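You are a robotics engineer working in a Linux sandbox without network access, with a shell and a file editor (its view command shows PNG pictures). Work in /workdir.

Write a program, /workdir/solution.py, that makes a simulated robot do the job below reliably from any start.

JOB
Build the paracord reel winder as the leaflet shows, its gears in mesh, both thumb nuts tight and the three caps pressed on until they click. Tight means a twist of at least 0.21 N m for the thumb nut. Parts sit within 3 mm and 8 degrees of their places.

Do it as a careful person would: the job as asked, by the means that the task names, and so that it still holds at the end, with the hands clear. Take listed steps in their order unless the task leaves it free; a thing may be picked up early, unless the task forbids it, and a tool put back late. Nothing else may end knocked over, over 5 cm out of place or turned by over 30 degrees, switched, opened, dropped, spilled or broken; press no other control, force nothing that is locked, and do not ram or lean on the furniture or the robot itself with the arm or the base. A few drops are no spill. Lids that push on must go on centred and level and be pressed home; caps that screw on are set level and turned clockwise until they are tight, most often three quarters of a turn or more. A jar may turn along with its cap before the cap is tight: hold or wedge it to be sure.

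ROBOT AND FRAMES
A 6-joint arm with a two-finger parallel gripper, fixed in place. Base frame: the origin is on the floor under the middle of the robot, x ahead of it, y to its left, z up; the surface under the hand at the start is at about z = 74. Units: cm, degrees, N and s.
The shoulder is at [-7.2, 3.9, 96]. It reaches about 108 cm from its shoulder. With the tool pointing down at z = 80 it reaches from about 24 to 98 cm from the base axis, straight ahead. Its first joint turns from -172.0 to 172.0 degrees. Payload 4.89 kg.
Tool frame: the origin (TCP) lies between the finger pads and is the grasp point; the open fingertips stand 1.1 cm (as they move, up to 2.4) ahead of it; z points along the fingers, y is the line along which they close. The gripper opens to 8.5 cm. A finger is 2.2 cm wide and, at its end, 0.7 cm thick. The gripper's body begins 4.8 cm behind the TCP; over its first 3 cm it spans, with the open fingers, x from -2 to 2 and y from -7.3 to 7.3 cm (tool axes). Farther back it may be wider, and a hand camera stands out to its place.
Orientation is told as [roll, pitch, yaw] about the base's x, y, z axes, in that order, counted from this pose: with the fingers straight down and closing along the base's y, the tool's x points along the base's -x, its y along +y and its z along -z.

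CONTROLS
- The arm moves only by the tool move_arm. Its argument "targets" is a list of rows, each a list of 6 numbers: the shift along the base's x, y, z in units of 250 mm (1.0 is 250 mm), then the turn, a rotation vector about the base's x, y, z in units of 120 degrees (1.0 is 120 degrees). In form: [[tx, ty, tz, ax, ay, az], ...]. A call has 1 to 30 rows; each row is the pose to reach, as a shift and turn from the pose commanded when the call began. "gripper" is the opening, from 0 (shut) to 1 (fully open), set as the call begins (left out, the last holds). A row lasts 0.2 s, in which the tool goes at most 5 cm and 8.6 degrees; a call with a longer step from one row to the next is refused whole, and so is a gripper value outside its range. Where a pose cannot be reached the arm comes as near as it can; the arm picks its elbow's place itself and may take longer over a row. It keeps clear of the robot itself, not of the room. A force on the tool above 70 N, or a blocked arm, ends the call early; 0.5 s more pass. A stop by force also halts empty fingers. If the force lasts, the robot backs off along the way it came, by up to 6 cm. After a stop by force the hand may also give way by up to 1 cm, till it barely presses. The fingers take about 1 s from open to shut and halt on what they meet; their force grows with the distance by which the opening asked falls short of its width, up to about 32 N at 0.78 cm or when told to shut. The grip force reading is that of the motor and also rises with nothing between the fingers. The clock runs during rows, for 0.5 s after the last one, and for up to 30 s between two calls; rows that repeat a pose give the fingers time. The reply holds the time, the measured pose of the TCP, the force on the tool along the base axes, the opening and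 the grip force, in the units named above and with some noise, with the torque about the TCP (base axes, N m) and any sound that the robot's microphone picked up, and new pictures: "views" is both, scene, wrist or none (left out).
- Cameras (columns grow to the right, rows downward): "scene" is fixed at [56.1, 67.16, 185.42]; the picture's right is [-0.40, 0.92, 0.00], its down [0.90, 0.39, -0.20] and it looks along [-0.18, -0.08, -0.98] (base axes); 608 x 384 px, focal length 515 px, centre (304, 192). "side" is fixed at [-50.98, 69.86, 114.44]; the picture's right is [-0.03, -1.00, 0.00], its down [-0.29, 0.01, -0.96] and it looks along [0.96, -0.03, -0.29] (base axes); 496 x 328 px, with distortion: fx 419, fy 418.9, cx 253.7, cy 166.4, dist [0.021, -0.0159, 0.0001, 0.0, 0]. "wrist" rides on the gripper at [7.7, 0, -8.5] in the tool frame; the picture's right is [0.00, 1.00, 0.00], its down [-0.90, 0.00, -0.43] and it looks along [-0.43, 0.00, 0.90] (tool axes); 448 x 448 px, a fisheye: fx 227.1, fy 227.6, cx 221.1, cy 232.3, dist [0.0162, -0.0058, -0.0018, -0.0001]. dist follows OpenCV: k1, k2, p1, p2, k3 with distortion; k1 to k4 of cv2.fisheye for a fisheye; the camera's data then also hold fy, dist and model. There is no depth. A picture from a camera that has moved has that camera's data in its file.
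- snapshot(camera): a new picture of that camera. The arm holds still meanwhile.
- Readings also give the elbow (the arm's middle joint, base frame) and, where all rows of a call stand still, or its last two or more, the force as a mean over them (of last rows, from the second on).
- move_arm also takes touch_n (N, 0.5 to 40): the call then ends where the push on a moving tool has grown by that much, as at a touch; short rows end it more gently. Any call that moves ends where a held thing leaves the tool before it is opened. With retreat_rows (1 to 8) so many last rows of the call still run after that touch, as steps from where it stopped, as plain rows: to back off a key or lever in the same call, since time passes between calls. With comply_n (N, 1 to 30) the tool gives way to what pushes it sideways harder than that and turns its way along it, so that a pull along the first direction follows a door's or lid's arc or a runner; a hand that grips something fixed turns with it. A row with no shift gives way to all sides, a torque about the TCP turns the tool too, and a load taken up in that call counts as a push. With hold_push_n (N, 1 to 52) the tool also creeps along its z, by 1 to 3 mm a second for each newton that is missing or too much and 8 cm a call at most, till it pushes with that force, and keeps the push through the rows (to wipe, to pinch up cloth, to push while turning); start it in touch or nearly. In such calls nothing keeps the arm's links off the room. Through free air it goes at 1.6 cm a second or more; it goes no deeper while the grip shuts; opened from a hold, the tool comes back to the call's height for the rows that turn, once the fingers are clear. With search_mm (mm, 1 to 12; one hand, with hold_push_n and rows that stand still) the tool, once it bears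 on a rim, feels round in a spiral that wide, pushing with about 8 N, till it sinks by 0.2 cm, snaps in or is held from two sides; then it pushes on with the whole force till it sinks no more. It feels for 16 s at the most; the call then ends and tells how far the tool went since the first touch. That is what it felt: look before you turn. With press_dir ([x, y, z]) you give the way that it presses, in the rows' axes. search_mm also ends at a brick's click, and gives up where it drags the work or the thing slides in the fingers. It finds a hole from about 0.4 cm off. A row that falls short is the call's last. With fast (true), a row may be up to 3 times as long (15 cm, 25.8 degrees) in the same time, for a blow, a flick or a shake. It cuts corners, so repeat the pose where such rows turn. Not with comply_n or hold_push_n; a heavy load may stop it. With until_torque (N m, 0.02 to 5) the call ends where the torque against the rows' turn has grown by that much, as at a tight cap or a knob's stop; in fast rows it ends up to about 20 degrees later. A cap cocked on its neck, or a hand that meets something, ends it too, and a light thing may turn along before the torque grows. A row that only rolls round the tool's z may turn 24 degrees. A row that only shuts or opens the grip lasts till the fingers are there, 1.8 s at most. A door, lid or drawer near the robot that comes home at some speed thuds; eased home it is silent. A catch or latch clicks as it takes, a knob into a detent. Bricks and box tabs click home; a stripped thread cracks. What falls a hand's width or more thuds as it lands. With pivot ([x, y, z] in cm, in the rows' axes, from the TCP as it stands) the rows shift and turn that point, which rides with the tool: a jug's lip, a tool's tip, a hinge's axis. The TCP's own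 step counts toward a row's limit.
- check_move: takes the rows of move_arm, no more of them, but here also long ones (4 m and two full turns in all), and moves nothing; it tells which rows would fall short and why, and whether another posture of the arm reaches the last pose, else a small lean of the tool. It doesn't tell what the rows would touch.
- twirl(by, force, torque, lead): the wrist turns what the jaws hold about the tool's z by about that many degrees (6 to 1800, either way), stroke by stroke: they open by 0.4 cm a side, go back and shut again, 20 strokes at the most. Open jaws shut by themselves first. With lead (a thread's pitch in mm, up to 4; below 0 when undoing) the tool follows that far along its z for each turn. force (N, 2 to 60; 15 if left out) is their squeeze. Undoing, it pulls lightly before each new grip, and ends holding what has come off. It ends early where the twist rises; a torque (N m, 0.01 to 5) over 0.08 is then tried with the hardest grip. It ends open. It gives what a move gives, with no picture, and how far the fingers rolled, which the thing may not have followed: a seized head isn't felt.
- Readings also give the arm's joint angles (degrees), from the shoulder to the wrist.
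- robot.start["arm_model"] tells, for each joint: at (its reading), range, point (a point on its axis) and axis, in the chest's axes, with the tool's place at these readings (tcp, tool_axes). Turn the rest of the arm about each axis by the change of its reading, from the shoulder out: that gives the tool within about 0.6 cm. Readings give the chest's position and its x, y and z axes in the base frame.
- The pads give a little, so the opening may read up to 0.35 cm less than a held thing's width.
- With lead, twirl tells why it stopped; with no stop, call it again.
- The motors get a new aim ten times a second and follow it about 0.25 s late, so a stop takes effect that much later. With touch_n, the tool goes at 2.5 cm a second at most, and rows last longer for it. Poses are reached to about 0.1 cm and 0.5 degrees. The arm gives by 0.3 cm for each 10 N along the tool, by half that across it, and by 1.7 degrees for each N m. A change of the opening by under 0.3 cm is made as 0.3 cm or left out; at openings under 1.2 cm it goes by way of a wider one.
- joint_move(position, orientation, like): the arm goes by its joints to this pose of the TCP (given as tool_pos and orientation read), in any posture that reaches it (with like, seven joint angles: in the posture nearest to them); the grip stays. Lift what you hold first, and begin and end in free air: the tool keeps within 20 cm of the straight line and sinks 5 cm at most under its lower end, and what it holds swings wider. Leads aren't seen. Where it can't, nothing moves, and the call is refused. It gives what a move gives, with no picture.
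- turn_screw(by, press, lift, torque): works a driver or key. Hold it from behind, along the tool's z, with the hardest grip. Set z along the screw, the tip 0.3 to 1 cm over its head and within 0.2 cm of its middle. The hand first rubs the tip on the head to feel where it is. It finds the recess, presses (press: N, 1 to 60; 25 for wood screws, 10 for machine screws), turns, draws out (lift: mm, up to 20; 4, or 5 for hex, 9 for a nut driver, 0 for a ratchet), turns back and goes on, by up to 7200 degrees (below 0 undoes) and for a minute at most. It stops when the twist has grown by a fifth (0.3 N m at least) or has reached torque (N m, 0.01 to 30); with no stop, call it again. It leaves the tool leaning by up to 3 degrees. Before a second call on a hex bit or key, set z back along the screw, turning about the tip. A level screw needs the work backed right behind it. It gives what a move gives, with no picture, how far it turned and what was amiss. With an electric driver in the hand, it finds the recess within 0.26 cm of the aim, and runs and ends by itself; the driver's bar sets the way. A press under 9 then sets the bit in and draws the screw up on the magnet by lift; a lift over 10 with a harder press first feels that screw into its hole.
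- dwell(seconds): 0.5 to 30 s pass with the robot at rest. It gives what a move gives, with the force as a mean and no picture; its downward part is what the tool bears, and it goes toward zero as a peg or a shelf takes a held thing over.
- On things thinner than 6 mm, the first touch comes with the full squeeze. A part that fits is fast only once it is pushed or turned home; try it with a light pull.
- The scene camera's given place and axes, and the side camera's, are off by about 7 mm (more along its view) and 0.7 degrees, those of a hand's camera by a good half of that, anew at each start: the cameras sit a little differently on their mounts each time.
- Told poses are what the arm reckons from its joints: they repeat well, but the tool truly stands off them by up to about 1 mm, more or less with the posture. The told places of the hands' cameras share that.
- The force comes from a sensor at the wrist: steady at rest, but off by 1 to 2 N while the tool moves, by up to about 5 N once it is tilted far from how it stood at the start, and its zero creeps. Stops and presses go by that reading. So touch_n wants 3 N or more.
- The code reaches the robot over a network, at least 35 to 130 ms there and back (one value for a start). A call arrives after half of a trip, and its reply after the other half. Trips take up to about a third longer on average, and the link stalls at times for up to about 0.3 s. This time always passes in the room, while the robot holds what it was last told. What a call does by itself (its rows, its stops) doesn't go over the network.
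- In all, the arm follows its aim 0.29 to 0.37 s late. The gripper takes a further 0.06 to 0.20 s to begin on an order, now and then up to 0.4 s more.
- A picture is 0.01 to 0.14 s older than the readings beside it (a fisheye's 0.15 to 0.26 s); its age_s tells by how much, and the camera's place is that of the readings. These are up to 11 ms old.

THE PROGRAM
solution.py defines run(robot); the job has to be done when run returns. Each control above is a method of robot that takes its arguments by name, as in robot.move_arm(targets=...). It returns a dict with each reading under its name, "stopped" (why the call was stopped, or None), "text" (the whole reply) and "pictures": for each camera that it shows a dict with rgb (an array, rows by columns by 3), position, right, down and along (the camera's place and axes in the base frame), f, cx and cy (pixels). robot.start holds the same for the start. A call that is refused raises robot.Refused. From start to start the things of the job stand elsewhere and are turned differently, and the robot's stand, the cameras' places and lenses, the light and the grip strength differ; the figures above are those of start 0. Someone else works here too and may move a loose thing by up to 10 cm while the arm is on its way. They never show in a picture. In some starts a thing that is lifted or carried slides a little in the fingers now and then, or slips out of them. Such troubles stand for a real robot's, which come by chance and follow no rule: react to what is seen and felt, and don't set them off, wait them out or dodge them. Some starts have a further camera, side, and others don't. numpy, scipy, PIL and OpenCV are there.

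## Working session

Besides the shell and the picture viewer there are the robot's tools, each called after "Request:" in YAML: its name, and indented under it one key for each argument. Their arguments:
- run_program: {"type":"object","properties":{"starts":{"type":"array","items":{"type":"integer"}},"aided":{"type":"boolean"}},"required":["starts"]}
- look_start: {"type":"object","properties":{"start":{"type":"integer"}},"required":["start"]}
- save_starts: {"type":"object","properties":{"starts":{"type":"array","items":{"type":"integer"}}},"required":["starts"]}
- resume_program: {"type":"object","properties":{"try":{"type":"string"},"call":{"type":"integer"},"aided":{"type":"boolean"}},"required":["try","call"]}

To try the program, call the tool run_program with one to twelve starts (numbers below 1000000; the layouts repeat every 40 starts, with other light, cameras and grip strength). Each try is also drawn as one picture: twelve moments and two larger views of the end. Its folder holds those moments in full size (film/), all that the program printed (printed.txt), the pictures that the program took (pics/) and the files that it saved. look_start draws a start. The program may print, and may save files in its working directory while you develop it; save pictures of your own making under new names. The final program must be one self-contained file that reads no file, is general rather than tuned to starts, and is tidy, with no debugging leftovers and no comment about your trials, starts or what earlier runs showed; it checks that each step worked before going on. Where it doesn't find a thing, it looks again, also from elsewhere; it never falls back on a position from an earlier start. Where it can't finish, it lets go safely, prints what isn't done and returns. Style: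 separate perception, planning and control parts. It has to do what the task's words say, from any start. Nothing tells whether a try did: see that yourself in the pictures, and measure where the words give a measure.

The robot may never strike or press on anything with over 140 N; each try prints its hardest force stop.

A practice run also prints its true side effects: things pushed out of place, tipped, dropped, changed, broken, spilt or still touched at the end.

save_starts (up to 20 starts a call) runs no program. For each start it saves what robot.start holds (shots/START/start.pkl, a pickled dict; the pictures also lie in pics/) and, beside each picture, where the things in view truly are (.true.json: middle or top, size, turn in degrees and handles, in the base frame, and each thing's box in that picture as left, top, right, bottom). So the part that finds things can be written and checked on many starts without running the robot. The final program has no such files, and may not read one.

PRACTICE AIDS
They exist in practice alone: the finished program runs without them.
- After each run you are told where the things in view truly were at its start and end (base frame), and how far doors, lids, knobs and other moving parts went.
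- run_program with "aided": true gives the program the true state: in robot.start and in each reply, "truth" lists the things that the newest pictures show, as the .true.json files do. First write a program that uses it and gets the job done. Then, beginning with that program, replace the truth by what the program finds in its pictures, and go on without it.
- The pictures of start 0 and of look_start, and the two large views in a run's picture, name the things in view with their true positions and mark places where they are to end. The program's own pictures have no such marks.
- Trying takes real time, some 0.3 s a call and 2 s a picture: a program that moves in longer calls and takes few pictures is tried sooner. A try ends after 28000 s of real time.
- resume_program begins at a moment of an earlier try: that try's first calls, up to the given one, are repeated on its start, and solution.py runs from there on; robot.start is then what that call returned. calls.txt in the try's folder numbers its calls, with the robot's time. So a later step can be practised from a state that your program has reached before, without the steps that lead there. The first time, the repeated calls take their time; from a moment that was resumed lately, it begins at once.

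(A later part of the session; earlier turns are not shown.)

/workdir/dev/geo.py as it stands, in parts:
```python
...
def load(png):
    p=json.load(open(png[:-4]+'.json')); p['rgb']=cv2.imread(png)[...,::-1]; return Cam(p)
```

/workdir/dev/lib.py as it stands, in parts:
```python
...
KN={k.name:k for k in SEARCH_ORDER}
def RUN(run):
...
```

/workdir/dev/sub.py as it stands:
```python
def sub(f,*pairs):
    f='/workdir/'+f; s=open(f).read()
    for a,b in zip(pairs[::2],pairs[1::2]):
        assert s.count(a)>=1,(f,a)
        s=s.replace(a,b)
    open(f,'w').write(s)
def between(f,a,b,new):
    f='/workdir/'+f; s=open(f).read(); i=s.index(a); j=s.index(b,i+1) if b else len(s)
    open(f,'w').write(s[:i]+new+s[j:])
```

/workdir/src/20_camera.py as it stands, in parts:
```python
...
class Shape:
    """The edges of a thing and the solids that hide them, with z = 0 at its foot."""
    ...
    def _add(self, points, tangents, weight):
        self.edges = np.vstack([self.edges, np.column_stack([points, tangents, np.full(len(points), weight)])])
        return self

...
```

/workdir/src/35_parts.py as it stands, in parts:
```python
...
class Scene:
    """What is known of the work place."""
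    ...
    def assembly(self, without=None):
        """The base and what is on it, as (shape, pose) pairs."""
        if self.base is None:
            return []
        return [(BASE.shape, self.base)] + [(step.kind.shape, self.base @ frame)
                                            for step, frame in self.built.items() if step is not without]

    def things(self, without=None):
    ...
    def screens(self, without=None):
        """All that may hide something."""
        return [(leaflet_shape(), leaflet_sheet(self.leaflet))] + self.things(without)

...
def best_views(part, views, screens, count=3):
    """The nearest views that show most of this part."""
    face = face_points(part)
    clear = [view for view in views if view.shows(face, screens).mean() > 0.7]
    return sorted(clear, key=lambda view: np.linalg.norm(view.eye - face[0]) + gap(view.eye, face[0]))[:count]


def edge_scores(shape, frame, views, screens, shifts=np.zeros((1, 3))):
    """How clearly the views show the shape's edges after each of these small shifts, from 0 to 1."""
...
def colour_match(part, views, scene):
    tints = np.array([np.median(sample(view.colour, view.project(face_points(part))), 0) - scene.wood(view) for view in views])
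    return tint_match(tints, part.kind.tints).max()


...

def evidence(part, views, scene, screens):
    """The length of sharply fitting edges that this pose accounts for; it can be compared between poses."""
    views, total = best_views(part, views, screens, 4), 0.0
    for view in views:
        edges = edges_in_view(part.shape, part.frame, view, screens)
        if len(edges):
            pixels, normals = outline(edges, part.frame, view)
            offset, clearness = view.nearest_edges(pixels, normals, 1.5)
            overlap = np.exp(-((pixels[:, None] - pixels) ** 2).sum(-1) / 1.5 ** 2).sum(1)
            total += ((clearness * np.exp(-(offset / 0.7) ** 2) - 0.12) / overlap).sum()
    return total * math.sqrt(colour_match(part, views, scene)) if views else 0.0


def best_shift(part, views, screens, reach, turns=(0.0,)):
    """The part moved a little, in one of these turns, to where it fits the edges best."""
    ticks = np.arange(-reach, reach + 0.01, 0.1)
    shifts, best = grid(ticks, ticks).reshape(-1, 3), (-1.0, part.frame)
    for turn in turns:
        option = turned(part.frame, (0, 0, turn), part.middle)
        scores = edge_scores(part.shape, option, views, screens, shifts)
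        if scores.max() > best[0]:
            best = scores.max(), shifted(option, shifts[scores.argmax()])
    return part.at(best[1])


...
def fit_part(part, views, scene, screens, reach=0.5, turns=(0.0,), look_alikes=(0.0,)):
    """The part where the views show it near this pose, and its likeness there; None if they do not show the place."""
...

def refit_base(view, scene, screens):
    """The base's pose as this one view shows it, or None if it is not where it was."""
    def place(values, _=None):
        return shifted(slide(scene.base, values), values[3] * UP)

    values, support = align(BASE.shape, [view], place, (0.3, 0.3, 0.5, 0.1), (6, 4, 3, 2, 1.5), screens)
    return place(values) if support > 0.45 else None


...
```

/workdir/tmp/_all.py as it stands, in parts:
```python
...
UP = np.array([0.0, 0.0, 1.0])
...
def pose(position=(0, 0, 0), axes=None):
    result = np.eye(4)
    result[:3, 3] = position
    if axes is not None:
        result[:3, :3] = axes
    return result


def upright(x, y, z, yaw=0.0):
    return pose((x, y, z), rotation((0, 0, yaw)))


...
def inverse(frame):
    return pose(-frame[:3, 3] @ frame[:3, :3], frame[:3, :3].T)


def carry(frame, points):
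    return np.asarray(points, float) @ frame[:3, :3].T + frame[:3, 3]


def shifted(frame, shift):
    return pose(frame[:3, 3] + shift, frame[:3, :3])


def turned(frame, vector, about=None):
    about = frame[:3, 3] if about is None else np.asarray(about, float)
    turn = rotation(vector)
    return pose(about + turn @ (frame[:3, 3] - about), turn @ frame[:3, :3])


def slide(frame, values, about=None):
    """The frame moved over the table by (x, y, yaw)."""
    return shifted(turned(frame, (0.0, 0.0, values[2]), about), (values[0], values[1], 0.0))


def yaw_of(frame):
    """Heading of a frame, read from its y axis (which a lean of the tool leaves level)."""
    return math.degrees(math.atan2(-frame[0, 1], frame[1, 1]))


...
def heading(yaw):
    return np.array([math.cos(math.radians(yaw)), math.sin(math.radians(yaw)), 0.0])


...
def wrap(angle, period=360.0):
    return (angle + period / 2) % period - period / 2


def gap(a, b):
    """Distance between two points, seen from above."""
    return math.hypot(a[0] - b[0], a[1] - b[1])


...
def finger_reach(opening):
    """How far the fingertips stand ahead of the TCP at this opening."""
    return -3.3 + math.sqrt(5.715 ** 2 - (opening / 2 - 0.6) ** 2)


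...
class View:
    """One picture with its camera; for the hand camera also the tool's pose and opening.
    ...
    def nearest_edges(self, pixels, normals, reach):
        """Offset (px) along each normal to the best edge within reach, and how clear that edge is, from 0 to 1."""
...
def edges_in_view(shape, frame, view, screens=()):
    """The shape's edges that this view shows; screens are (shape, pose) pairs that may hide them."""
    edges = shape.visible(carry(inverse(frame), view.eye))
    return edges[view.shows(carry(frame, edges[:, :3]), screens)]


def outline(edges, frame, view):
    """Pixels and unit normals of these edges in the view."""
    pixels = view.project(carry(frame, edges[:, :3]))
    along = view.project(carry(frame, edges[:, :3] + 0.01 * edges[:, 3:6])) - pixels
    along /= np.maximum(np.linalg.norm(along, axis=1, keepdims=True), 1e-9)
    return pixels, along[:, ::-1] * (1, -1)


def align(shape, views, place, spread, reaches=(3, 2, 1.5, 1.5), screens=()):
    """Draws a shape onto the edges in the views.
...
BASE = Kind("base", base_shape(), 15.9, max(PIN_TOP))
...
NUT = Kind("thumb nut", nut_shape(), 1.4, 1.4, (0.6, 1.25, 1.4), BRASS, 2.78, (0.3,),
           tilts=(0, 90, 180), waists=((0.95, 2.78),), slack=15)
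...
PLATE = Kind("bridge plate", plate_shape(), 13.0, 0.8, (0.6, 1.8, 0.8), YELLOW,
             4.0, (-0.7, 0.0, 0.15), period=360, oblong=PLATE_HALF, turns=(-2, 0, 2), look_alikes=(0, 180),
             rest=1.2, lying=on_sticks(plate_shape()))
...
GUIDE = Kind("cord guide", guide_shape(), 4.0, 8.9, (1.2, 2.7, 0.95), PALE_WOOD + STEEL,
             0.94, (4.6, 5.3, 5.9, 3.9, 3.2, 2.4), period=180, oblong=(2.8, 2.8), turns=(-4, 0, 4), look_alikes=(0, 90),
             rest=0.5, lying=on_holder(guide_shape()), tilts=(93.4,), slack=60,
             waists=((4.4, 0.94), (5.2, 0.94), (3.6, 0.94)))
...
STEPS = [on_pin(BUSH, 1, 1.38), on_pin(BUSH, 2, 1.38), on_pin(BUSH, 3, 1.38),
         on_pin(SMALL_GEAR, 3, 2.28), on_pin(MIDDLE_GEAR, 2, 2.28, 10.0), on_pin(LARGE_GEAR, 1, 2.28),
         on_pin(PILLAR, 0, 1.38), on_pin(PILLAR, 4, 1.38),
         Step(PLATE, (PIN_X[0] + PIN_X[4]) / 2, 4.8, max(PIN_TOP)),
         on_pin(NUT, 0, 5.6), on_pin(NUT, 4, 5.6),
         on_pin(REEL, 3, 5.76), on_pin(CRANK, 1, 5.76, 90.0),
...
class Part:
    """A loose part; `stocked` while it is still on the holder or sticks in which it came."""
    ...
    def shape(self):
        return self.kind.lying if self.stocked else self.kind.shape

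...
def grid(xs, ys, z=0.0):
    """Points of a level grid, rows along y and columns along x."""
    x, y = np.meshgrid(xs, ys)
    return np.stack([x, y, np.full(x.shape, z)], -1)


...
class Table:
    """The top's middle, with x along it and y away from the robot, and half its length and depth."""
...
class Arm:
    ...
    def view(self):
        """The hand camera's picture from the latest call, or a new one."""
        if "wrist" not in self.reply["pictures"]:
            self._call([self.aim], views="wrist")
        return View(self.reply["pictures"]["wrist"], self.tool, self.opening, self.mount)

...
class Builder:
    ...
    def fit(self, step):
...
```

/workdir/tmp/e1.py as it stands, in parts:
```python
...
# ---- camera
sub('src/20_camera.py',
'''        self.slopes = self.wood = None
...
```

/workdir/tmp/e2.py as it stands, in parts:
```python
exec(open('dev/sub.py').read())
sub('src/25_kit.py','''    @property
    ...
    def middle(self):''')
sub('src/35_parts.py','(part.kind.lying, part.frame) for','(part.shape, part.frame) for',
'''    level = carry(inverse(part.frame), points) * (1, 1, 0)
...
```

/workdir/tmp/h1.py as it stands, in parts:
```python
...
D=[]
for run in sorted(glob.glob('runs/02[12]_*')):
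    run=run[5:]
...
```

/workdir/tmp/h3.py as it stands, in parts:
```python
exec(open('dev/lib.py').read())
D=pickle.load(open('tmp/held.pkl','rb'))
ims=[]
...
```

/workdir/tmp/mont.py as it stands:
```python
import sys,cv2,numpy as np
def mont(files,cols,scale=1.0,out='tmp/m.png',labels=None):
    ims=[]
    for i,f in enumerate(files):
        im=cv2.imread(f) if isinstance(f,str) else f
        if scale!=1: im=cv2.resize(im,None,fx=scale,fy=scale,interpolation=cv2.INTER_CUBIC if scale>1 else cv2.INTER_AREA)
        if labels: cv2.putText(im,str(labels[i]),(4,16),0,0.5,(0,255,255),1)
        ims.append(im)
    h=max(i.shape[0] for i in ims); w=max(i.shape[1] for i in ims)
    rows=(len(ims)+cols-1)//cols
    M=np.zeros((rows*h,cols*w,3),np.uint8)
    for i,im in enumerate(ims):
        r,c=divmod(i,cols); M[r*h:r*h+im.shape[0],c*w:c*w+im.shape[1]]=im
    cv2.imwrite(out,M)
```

View /workdir/tmp/o.png

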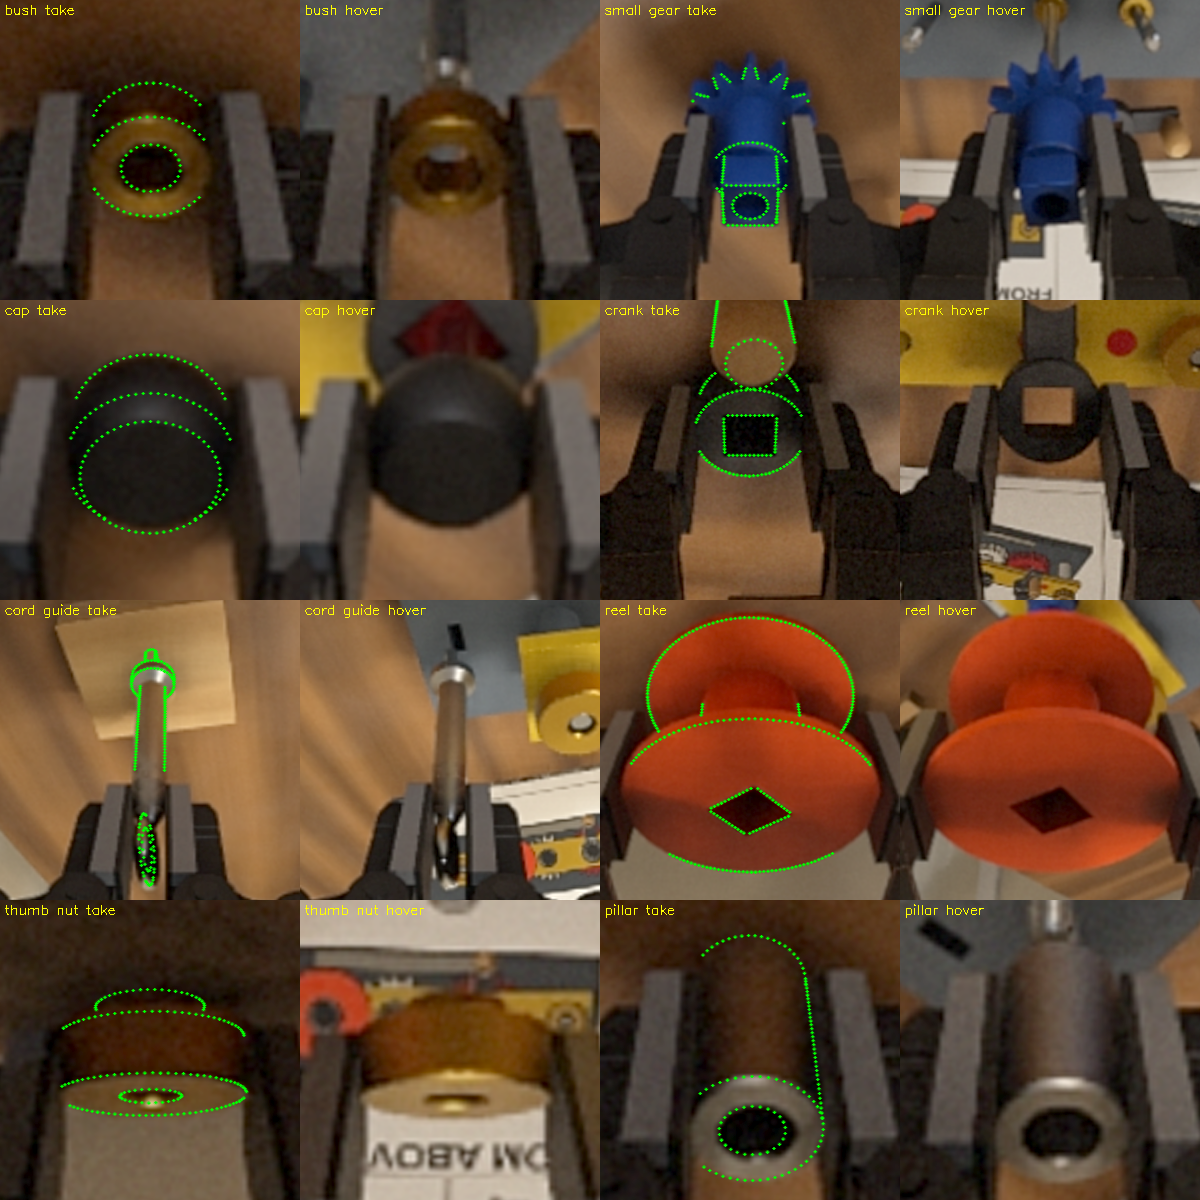

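```bash
cd /workdir && cat > tmp/h2.py <<'E'
exec(open('dev/lib.py').read())
import time
D=pickle.load(open('tmp/held.pkl','rb'))
def edge_fit(shape,frame,view,screens=()):
    edges = edges_in_view(shape, frame, view, screens)
    if not len(edges): return 0.0
    pixels, normals = outline(edges, frame, view)
    offset, clearness = view.nearest_edges(pixels, normals, 1.5)
    overlap = np.exp(-((pixels[:, None] - pixels) ** 2).sum(-1) / 1.5 ** 2).sum(1)
    return ((clearness * np.exp(-(offset / 0.7) ** 2) - 0.12) / overlap).sum()
def options(kind,held,view):
    frame=view.tool@held; along=heading(yaw_of(view.tool))
    pad=carry(view.tool,(0,0,finger_reach(view.opening)-0.7))
    out={}
    for spin,pivot,shift in [(s,0,0) for s in (range(-12,13,6) if kind.period and kind is not PLATE else (0,))]+[(0,p,0) for p in (-22,-11,11,22)]+[(0,0,s) for s in (-.9,-.6,-.3,.3,.6,.9)]:
        o=shifted(turned(turned(frame,spin*frame[:3,2]),pivot*view.tool[:3,1],pad),shift*along)
        values,sup=align(kind.shape,[view],lambda values,_:slide(o,values),(0.12,0.1,3.0 if kind.period else 1e-3),(3,2,1.5))
        o=slide(o,values)
        out[spin,pivot,shift]=(edge_fit(kind.shape,o,view),(o[:3,3]-frame[:3,3])@along,spin+values[2],sup)
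    return out
t=time.time(); S={}
for d in D:
    k=KN[d['kind']]; r=d['hover']; v=View(r['pic'],r['tool'],r['opening'],r['mount'])
    out=options(k,d['held'],v); s0=out[0,0,0]; S.setdefault(k.name,[]).append(s0[0])
    sp=max((o for o in out if o[1]==o[2]==0),key=lambda o:out[o][0])
    pv=max((o for o in out if o[1]),key=lambda o:out[o][0])
    far=max([out[o][0] for o in out if o[2] and abs(out[o][1])>0.3]+[0])
    if far>0.85*s0[0] or (abs(out[sp][2])>2.5) or out[pv][0]>1.15*s0[0]:
        print(d['run'],d['i'],k.name,'s0 %.0f dx %.2f far %.0f spin %.1f %.0f pivot %d %.0f'%(*s0[:2],far,out[sp][2],out[sp][0],pv[1],out[pv][0]))
print(time.time()-t)
for k in S: print(k,np.percentile(S[k],[0,50,100]).round(0))
E
OMP_NUM_THREADS=1 python3 tmp/h2.py
```

```text
021_start1 60 cap s0 9 dx 0.01 far 5 spin 0.0 9 pivot -22 14
021_start1 66 cord guide s0 33 dx -0.01 far 30 spin 11.1 39 pivot 11 28
021_start2 61 cap s0 15 dx 0.02 far 15 spin -0.0 15 pivot -11 16
021_start3 66 cord guide s0 22 dx 0.12 far 21 spin 0.9 22 pivot 11 24
022_start10 30 small gear s0 35 dx -0.03 far 30 spin 2.3 40 pivot 11 28
022_start11 31 small gear s0 37 dx -0.01 far 17 spin 8.1 44 pivot -11 16
022_start11 63 reel s0 93 dx -0.02 far 5 spin -6.9 96 pivot 11 12
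022_start11 84 cord guide s0 22 dx -0.04 far 20 spin 7.8 29 pivot 11 18
022_start5 42 pillar s0 22 dx -0.03 far 21 spin -0.0 22 pivot -11 21
022_start5 82 cord guide s0 13 dx 0.01 far 10 spin 4.7 14 pivot -22 12
022_start7 82 cord guide s0 36 dx -0.06 far 42 spin 10.8 48 pivot 11 34
022_start9 66 crank s0 19 dx -0.09 far 33 spin 5.3 26 pivot -22 30
13.402849674224854
bush [16. 24. 32.]
small gear [35. 50. 56.]
middle gear [52. 66. 78.]
large gear [58. 76. 86.]
pillar [19. 25. 30.]
bridge plate [ 90. 130. 166.]
thumb nut [28. 39. 47.]
reel [ 49.  80. 108.]
crank [19. 65. 74.]
cap [ 9. 24. 41.]
cord guide [13. 23. 36.]
```

```bash
cd /workdir && python3 - <<'E'
exec(open('dev/sub.py').read())
between('src/35_parts.py','def evidence(','def best_shift','''def sharp_edges(shape, frame, view, screens=()):
    """The length (px) of the edges in the view that this pose fits sharply; it can be compared between poses."""
    edges = edges_in_view(shape, frame, view, screens)
    if not len(edges):
        return 0.0
    pixels, normals = outline(edges, frame, view)
    offset, clearness = view.nearest_edges(pixels, normals, 1.5)
    overlap = np.exp(-((pixels[:, None] - pixels) ** 2).sum(-1) / 1.5 ** 2).sum(1)
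    return ((clearness * np.exp(-(offset / 0.7) ** 2) - 0.12) / overlap).sum()


def evidence(part, views, scene, screens):
    """How much speaks for this part in this pose, by edges and colour."""
    views = best_views(part, views, screens, 4)
    if not views:
        return 0.0
    return sum(sharp_edges(part.shape, part.frame, view, screens) for view in views) * math.sqrt(colour_match(part, views, scene))


''')
between('src/35_parts.py','def refit_base(',None,'''def refit_base(base, views, screens, reach):
    """The base's pose as the views show it within reach of this one, or None."""
    base = best_shift(Part(BASE, base), views, screens, reach).frame
    values, support = align(BASE.shape, views, lambda values, _: slide(base, values), (0.3, 0.3, 1.0), (5, 3, 2, 1.5), screens)
    return slide(base, values) if support > 0.45 else None


def fit_held(kind, held, view):
    """A held part's pose in the tool frame, taking its height for granted; None if it has slid far or tipped."""
    frame, ahead = view.tool @ held, heading(yaw_of(view.tool))
    pads = carry(view.tool, (finger_reach(view.opening) - 0.7) * UP)
    spins = kind.period and kind is not GUIDE

    def fitted(shift=0.0, spin=0.0, tip=0.0):
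        def place(values, _=None):
            return turned(slide(frame, values[:3] + shift * ahead + spin * UP), (tip + values[3]) * view.tool[:3, 1], pads)

        values, _ = align(kind.shape, [view], place, (0.12, 0.1, 3.0 if spins else 1e-3, 5.0 if tip else 1e-3), (3, 2, 1.5))
        return sharp_edges(kind.shape, place(values), view), place(values)

    unmoved = fitted()
    nearby = [fitted(shift=shift) for shift in (-0.3, 0.3)] + [fitted(spin=spin) for spin in (-12, -6, 6, 12) if spins]
    score, best = max([unmoved] + [(0.95 * score - 1.0, option) for score, option in nearby], key=lambda fit: fit[0])
    rivals = [fitted(shift=shift) for shift in (-0.9, -0.6, 0.6, 0.9)] + [fitted(tip=tip) for tip in (-22, -11, 11, 22)]
    return inverse(view.tool) @ best if max(score for score, _ in rivals) < 1.25 * score + 5.0 else None
''')
E
cat > tmp/h4.py <<'E'
exec(open('dev/lib.py').read())
import time
D=pickle.load(open('tmp/held.pkl','rb'))
def scene_of(r):
    sc=Scene(Table(*r['table'])); sc.leaflet=r['leaflet']; sc.base=r['base']; sc.loose=[Part(KN[n],f) for n,f in r['loose']]; sc.built={STEPS[i]:f for i,f in r['built']}
    return sc
t=time.time(); N={}
for d in D:
    k=KN[d['kind']]; r=d['hover']; v=View(r['pic'],r['tool'],r['opening'],r['mount']); fr=v.tool@d['held']; ah=heading(yaw_of(v.tool))
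    h=fit_held(k,d['held'],v)
    if h is None: print(d['run'],d['i'],k.name,'None'); continue
    f2=v.tool@h; dx=(f2-fr)[:3,3]@ah; dy=wrap(yaw_of(f2)-yaw_of(fr))
    if abs(dx)>0.1 or abs(dy)>1.5: print(d['run'],d['i'],k.name,'dx %.2f spin %.1f'%(dx,dy),d['t1'])
    pads=carry(v.tool,(finger_reach(v.opening)-0.7)*UP)
    res=[]
    for p in (shifted(fr,0.28*ah),shifted(fr,-0.7*ah),shifted(fr,0.7*ah),turned(fr,18*v.tool[:3,1],pads),shifted(fr,0.6*UP)):
        h=fit_held(k,inverse(v.tool)@p,v); res.append(0 if h is None else 1 if gap((v.tool@h)[:3,3],f2[:3,3])<0.12 else 2)
    N.setdefault(k.name,[]).append(res)
print(time.time()-t)
for k in N:
    a=np.array(N[k]); print(k,[tuple(np.bincount(a[:,j],minlength=3).tolist()) for j in range(a.shape[1])])
E
cat > tmp/h5.py <<'E'
exec(open('dev/lib.py').read())
import time
D=pickle.load(open('tmp/held.pkl','rb'))
def scene_of(r):
    sc=Scene(Table(*r['table'])); sc.leaflet=r['leaflet']; sc.base=r['base']; sc.loose=[Part(KN[n],f) for n,f in r['loose']]; sc.built={STEPS[i]:f for i,f in r['built']}
    return sc
t=time.time(); first={}; E=[]
for d in D:
    k=KN[d['kind']]; r=d['hover']; v=View(r['pic'],r['tool'],r['opening'],r['mount']); sc=scene_of(r); ref=first.setdefault(d['run'],sc.base)
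    scr=sc.screens(); scr=scr[:1]+scr[2:]+[(k.shape,v.tool@d['held'])]
    b=refit_base(ref@upright(1.2,0.3,0,1),[v],scr,2.0)
    if b is None: print(d['run'],d['i'],k.name,None); continue
    e=inverse(ref)@b; at=carry(inverse(ref),(v.tool@d['held'])[:3,3]); err=carry(e,at)-at; E.append([*err[:2],yaw_of(e)])
    if np.abs(err).max()>0.15: print(d['run'],d['i'],k.name,err,'%.1f'%yaw_of(e))
print(time.time()-t,np.percentile(np.abs(E),[50,90],axis=0))
E
export OMP_NUM_THREADS=1; python3 tmp/h4.py > tmp/h4.txt & sleep 2; python3 tmp/h5.py; wait; cat tmp/h4.txt
```

```text
021_start1 45 thumb nut [ 2.026  0.024 -0.   ] 0.5
022_start5 74 cap [ 1.542 -0.073  0.   ] -0.4
022_start6 58 thumb nut [-0.479  0.205  0.   ] 0.8
022_start7 54 thumb nut [ 1.883  0.044 -0.   ] 0.7
022_start7 78 cap [ 0.737 -0.007  0.   ] -0.3
022_start9 54 thumb nut [ 1.978 -0.02  -0.   ] 1.0
38.491493940353394 [[0.026 0.02  0.05 ]
 [0.062 0.056 0.261]]
021_start3 51 reel dx -0.17 spin -0.4 (array([ 0.051, -0.017,  0.02 ]), -1.136538019398003, 0)
021_start3 66 cord guide dx 0.13 spin 0.0 (array([-0.126, -0.051, -0.02 ]), -4.928212459265751, 0)
022_start10 30 small gear dx -0.03 spin 2.2 (array([0.067, 0.011, 0.03 ]), 0.6332562400984685, 0)
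022_start10 62 reel dx -0.11 spin -0.7 (array([ 0.135, -0.022,  0.03 ]), 0.470807733478253, 0)
022_start11 31 small gear dx -0.02 spin 7.5 (array([ 0.09 ,  0.056, -0.06 ]), 7.51240258234742, 0)
022_start11 63 reel dx -0.02 spin -5.6 (array([ 0.117, -0.004,  0.03 ]), -6.546719307674067, 0)
022_start5 26 bush None
022_start5 66 crank dx -0.13 spin -0.3 (array([ 0.173, -0.104,  0.013]), 0.0644964249392217, 0)
022_start8 50 pillar dx 0.15 spin -0.0 (array([ 0.03 ,  0.022, -0.14 ]), 0.1513073143965329, 1)
022_start9 58 thumb nut dx 0.18 spin 0.0 None
022_start9 66 crank dx 0.27 spin -0.9 (array([0.42 , 0.043, 1.225]), 0.00528801375293142, 20)
114.05666327476501
bush [(0, 34, 0), (30, 0, 4), (30, 2, 2), (22, 12, 0), (2, 0, 32)]
small gear [(0, 11, 0), (11, 0, 0), (11, 0, 0), (11, 0, 0), (3, 0, 8)]
middle gear [(0, 11, 0), (11, 0, 0), (10, 1, 0), (11, 0, 0), (1, 0, 10)]
large gear [(0, 11, 0), (10, 0, 1), (11, 0, 0), (11, 0, 0), (0, 0, 11)]
pillar [(0, 22, 0), (22, 0, 0), (21, 1, 0), (21, 0, 1), (3, 4, 15)]
bridge plate [(0, 10, 1), (11, 0, 0), (11, 0, 0), (11, 0, 0), (1, 0, 10)]
thumb nut [(0, 20, 0), (17, 2, 1), (17, 3, 0), (20, 0, 0), (2, 2, 16)]
reel [(0, 8, 1), (9, 0, 0), (9, 0, 0), (9, 0, 0), (2, 2, 5)]
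crank [(0, 8, 0), (8, 0, 0), (7, 1, 0), (7, 0, 1), (2, 2, 4)]
cap [(0, 20, 0), (18, 0, 2), (18, 0, 2), (15, 0, 5), (6, 3, 11)]
cord guide [(0, 5, 1), (0, 0, 6), (3, 0, 3), (3, 0, 3), (0, 1, 5)]
```

```bash
cd /workdir && python3 - <<'E'
exec(open('dev/sub.py').read())
between('src/35_parts.py','def refit_base(',None,'''def refit_base(base, views, screens):
    """The base's pose as the views show it; None if it is not within a few millimetres of this one."""
    def fitted(start):
        values, support = align(BASE.shape, views, lambda values, _: slide(start, values), (0.3, 0.3, 0.7), (5, 3, 2, 1.5), screens)
        return sum(sharp_edges(BASE.shape, slide(start, values), view, screens) for view in views), support, slide(start, values)

    score, support, here = fitted(base)
    rival, _, there = fitted(best_shift(Part(BASE, base), views, screens, 2.0).frame)
    return here if support > 0.45 and (rival < 1.08 * score or gap(here[:3, 3], there[:3, 3]) < 0.2) else None


def fit_held(kind, held, view):
    """A held part's pose in the tool frame, taking its height for granted; None if it has slid or tipped."""
    frame, ahead = view.tool @ held, heading(yaw_of(view.tool))
    pads = carry(view.tool, (finger_reach(view.opening) - 0.7) * UP)
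    spins = kind.period and kind is not GUIDE

    def fitted(shift=0.0, spin=0.0, tip=0.0):
        def place(values, _=None):
            return turned(slide(frame, values[:3] + shift * ahead + spin * UP), (tip + values[3]) * view.tool[:3, 1], pads)

        values, _ = align(kind.shape, [view], place, (0.15, 0.1, 3.0 if spins else 1e-3, 5.0 if tip else 1e-3), (4, 2.5, 1.5))
        return sharp_edges(kind.shape, place(values), view) - 0.15 * abs(spin), place(values)

    score, best = max((fitted(spin=spin) for spin in ((0, -6, 6, -12, 12) if spins else (0,))), key=lambda fit: fit[0])
    rivals = [fitted(shift=shift) for shift in (-1.0, -0.7, -0.4, 0.4, 0.7, 1.0)] + [fitted(tip=tip) for tip in (-22, -11, 11, 22)]
    return inverse(view.tool) @ best if max(score for score, _ in rivals) < 1.2 * score + 4.5 else None
''')
sub('tmp/h5.py','''    b=refit_base(ref@upright(1.2,0.3,0,1),[v],scr,2.0)
''','''    b=refit_base(ref,[v],scr); M.append([refit_base(ref@upright(x,0.1,0,0),[v],scr) for x in (1.2,-0.7)]); M[-1]=[0 if m is None else 1 if gap(m[:3,3],ref[:3,3])<0.2 else 2 for m in M[-1]]
    if 2 in M[-1]: print('  missed',d['run'],d['i'],k.name,M[-1])
''','E=[]','E=[]; M=[]')
E
export OMP_NUM_THREADS=1; python3 tmp/h4.py > tmp/h4.txt & sleep 2; python3 tmp/h5.py; wait; cat tmp/h4.txt
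```

```text
  missed 021_start1 45 thumb nut [2, 0]
  missed 021_start1 63 cap [2, 0]
  missed 021_start3 63 cap [2, 2]
  missed 022_start5 74 cap [2, 0]
  missed 022_start6 58 thumb nut [0, 2]
022_start6 58 thumb nut [-0.478  0.213  0.   ] 0.7
  missed 022_start7 78 cap [2, 1]
147.58390998840332 [[0.025 0.021 0.049]
 [0.058 0.054 0.218]]
021_start3 48 thumb nut None
021_start3 66 cord guide dx 0.14 spin 0.0 (array([-0.126, -0.051, -0.02 ]), -4.928212459265751, 0)
022_start10 30 small gear dx -0.03 spin 2.2 (array([0.067, 0.011, 0.03 ]), 0.6332562400984685, 0)
022_start10 62 reel dx -0.11 spin -0.7 (array([ 0.135, -0.022,  0.03 ]), 0.470807733478253, 0)
022_start11 31 small gear dx -0.02 spin 7.5 (array([ 0.09 ,  0.056, -0.06 ]), 7.51240258234742, 0)
022_start11 63 reel dx -0.02 spin -6.9 (array([ 0.117, -0.004,  0.03 ]), -6.546719307674067, 0)
022_start5 26 bush None
022_start5 30 small gear dx -0.00 spin 1.9 (array([ 0.014, -0.059, -0.   ]), 0.8399140566385199, 0)
022_start5 66 crank dx -0.13 spin -0.3 (array([ 0.173, -0.104,  0.013]), 0.0644964249392217, 0)
022_start6 30 small gear dx -0.02 spin -1.5 (array([ 0.128, -0.097,  0.02 ]), -0.3250738733554783, 0)
022_start8 50 pillar dx 0.15 spin -0.0 (array([ 0.03 ,  0.022, -0.14 ]), 0.1513073143965329, 1)
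022_start9 58 thumb nut dx 0.18 spin 0.0 None
022_start9 66 crank None
103.24130845069885
bush [(16, 12, 6), (30, 0, 4), (31, 0, 3), (26, 6, 2), (29, 4, 1)]
small gear [(10, 1, 0), (11, 0, 0), (11, 0, 0), (11, 0, 0), (11, 0, 0)]
middle gear [(0, 11, 0), (11, 0, 0), (11, 0, 0), (11, 0, 0), (8, 0, 3)]
large gear [(11, 0, 0), (11, 0, 0), (11, 0, 0), (11, 0, 0), (11, 0, 0)]
pillar [(7, 14, 1), (22, 0, 0), (22, 0, 0), (20, 0, 2), (17, 5, 0)]
bridge plate [(2, 8, 1), (11, 0, 0), (11, 0, 0), (11, 0, 0), (7, 4, 0)]
thumb nut [(5, 14, 0), (19, 0, 0), (17, 2, 0), (19, 0, 0), (16, 1, 2)]
reel [(1, 8, 0), (9, 0, 0), (9, 0, 0), (9, 0, 0), (7, 1, 1)]
crank [(4, 3, 0), (7, 0, 0), (7, 0, 0), (7, 0, 0), (4, 3, 0)]
cap [(10, 10, 0), (19, 0, 1), (19, 0, 1), (14, 1, 5), (15, 3, 2)]
cord guide [(1, 3, 2), (3, 0, 3), (4, 0, 2), (4, 0, 2), (2, 2, 2)]
```

```bash
cd /workdir && python3 - <<'E'
exec(open('dev/sub.py').read())
between('src/35_parts.py','def refit_base(','def fit_held','''def assembly_edges(view, scene, screens):
    """The edges in this view of the base and of the parts that cannot turn out of place on it, in the base's frame."""
    shape = Shape()
    fixed = [(step, step.kind, seat) for step, seat in scene.built.items() if step.kind is PLATE or not step.kind.period]
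    for item, kind, seat in [(BASE, BASE, pose())] + fixed:
        edges = edges_in_view(kind.shape, scene.base @ seat, view, scene.screens(item) + screens)
        shape.add(carry(seat, edges[:, :3]), edges[:, 3:6] @ seat[:3, :3].T, edges[:, 6] * (1.0 if kind is BASE else 0.4))
    return shape


def refit_base(view, scene, screens=()):
    """The base's pose as this view shows it; None if it is not within a few millimetres of where it was."""
    shape = assembly_edges(view, scene, list(screens))

    def fitted(start):
        values, support = align(shape, [view], lambda values, _: slide(start, values), (0.3, 0.3, 0.7), (5, 3, 2, 1.5))
        return sharp_edges(shape, slide(start, values), view), support, slide(start, values)

    score, support, here = fitted(scene.base)
    shifts = grid(*2 * [np.arange(-2.0, 2.01, 0.1)]).reshape(-1, 3)
    rival, _, there = fitted(shifted(scene.base, shifts[edge_scores(shape, scene.base, [view], (), shifts).argmax()]))
    return here if support > 0.45 and (rival < 1.08 * score or gap(here[:3, 3], there[:3, 3]) < 0.2) else None


''')
sub('src/35_parts.py','''        if self.base is None:
            return []
        return [(BASE.shape, self.base)] + [(step.kind.shape, self.base @ frame)
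                                            for step, frame in self.built.items() if step is not without]
''','''        base = [] if self.base is None or without is BASE else [(BASE.shape, self.base)]
        return base + [(step.kind.shape, self.base @ frame) for step, frame in self.built.items() if step is not without]
''')
sub('src/20_camera.py','_add(','add(')
sub('tmp/h5.py','''    b=refit_base(ref,[v],scr); M.append([refit_base(ref@upright(x,0.1,0,0),[v],scr) for x in (1.2,-0.7)])''','''    def rb(b0): sc.base=b0; return refit_base(v,sc,scr[-1:])
    b=rb(ref); M.append([rb(ref@upright(x,0.1,0,0)) for x in (1.2,-0.7)])''')
E
cat > tmp/h6.py <<'E'
exec(open('dev/lib.py').read())
P={};N={};H={}
for run in sorted(glob.glob('runs/02[12]_*')):
    R=RUN(run[5:])
    for r,v,sc in R:
        if r['caller']!='confirm': continue
        step=list(sc.built)[-1]; k=step.kind; fr=sc.base@step.seat@upright(0,0,0.76*(k is NUT))
        def ev(fr,k=k,without=step):
            scr=sc.screens(without); p,l=fit_part(Part(k,fr),[v],sc,scr,0.1,(-6,0,6) if k.period else (0,))
            return (evidence(p,[v],sc,scr),l) if p else (-1,-1)
        P.setdefault(k.name,[]).append(ev(fr)); H.setdefault(k.name,[]).append(ev(shifted(fr,0.9*UP))[0]/max(P[k.name][-1][0],1e-3))
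        for nx in STEPS[STEPS.index(step)+1:][:3]:
            if all(s in sc.built or s.x!=nx.x or s is nx for s in STEPS[:STEPS.index(nx)]):
                e=ev(sc.base@nx.seat@upright(0,0,0.76*(nx.kind is NUT)),nx.kind,None)
                if e[0]>-1: N.setdefault(nx.kind.name,[]).append(e)
for k in P:
    p=np.array(P[k]); n=np.array(N.get(k,[(0,0)])); print(k,'ev',np.sort(p[:,0])[:4].round(0),np.median(p[:,0]).round(0),'neg',np.sort(n[:,0])[-3:].round(0),'like',np.sort(p[:,1])[:3].round(2),'neg',np.sort(n[:,1])[-2:].round(2),'high',np.sort(H[k])[-2:].round(2))
E
export OMP_NUM_THREADS=1; python3 tmp/h6.py > tmp/h6.txt & sleep 2; python3 tmp/h5.py; wait; cat tmp/h6.txt
```

```text
  missed 022_start10 62 reel [2, 2]
  missed 022_start11 55 thumb nut [0, 2]
022_start5 82 cord guide [ 0.117 -0.154  0.   ] -0.3
  missed 022_start6 58 thumb nut [0, 2]
022_start6 58 thumb nut None
166.44126319885254 [[0.022 0.021 0.054]
 [0.053 0.052 0.24 ]]
bush ev [-1 -1 -1 -1] -1.0 neg [0] like [-1 -1 -1] neg [0] high [-1000. -1000.]
small gear ev [40. 42. 44. 44.] 45.0 neg [3. 4. 9.] like [0.43 0.43 0.44] neg [0.1  0.12] high [0.65 0.72]
middle gear ev [62. 63. 66. 66.] 67.0 neg [2. 3. 5.] like [0.63 0.64 0.64] neg [0.1  0.12] high [0.78 0.83]
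large gear ev [52. 56. 66. 73.] 74.0 neg [-0.  0. -0.] like [0.5  0.52 0.52] neg [0. 0.] high [0.84 0.87]
pillar ev [-1 -1 -1 -1] -1.0 neg [0] like [-1 -1 -1] neg [0] high [-1000.     0.]
bridge plate ev [176. 176. 179. 181.] 183.0 neg [1. 1. 3.] like [0.8  0.81 0.81] neg [0.01 0.02] high [0.46 0.5 ]
thumb nut ev [14. 28. 32. 33.] 34.0 neg [5. 6. 6.] like [0.34 0.48 0.54] neg [0.2  0.24] high [0.74 0.88]
reel ev [66. 76. 82. 90.] 82.0 neg [0. 0. 0.] like [0.67 0.69 0.7 ] neg [0. 0.] high [0.42 0.44]
crank ev [38. 39. 41. 44.] 40.0 neg [0. 0. 2.] like [0.63 0.64 0.68] neg [0.   0.03] high [0.95 1.01]
cap ev [12. 13. 15. 17.] 18.0 neg [ 8.  8. 10.] like [0.5  0.54 0.64] neg [0.38 0.38] high [0.85 1.47]
cord guide ev [-1 -1 -1] -1.0 neg [0] like [-1 -1 -1] neg [0] high [11562.34 21482.44]
```

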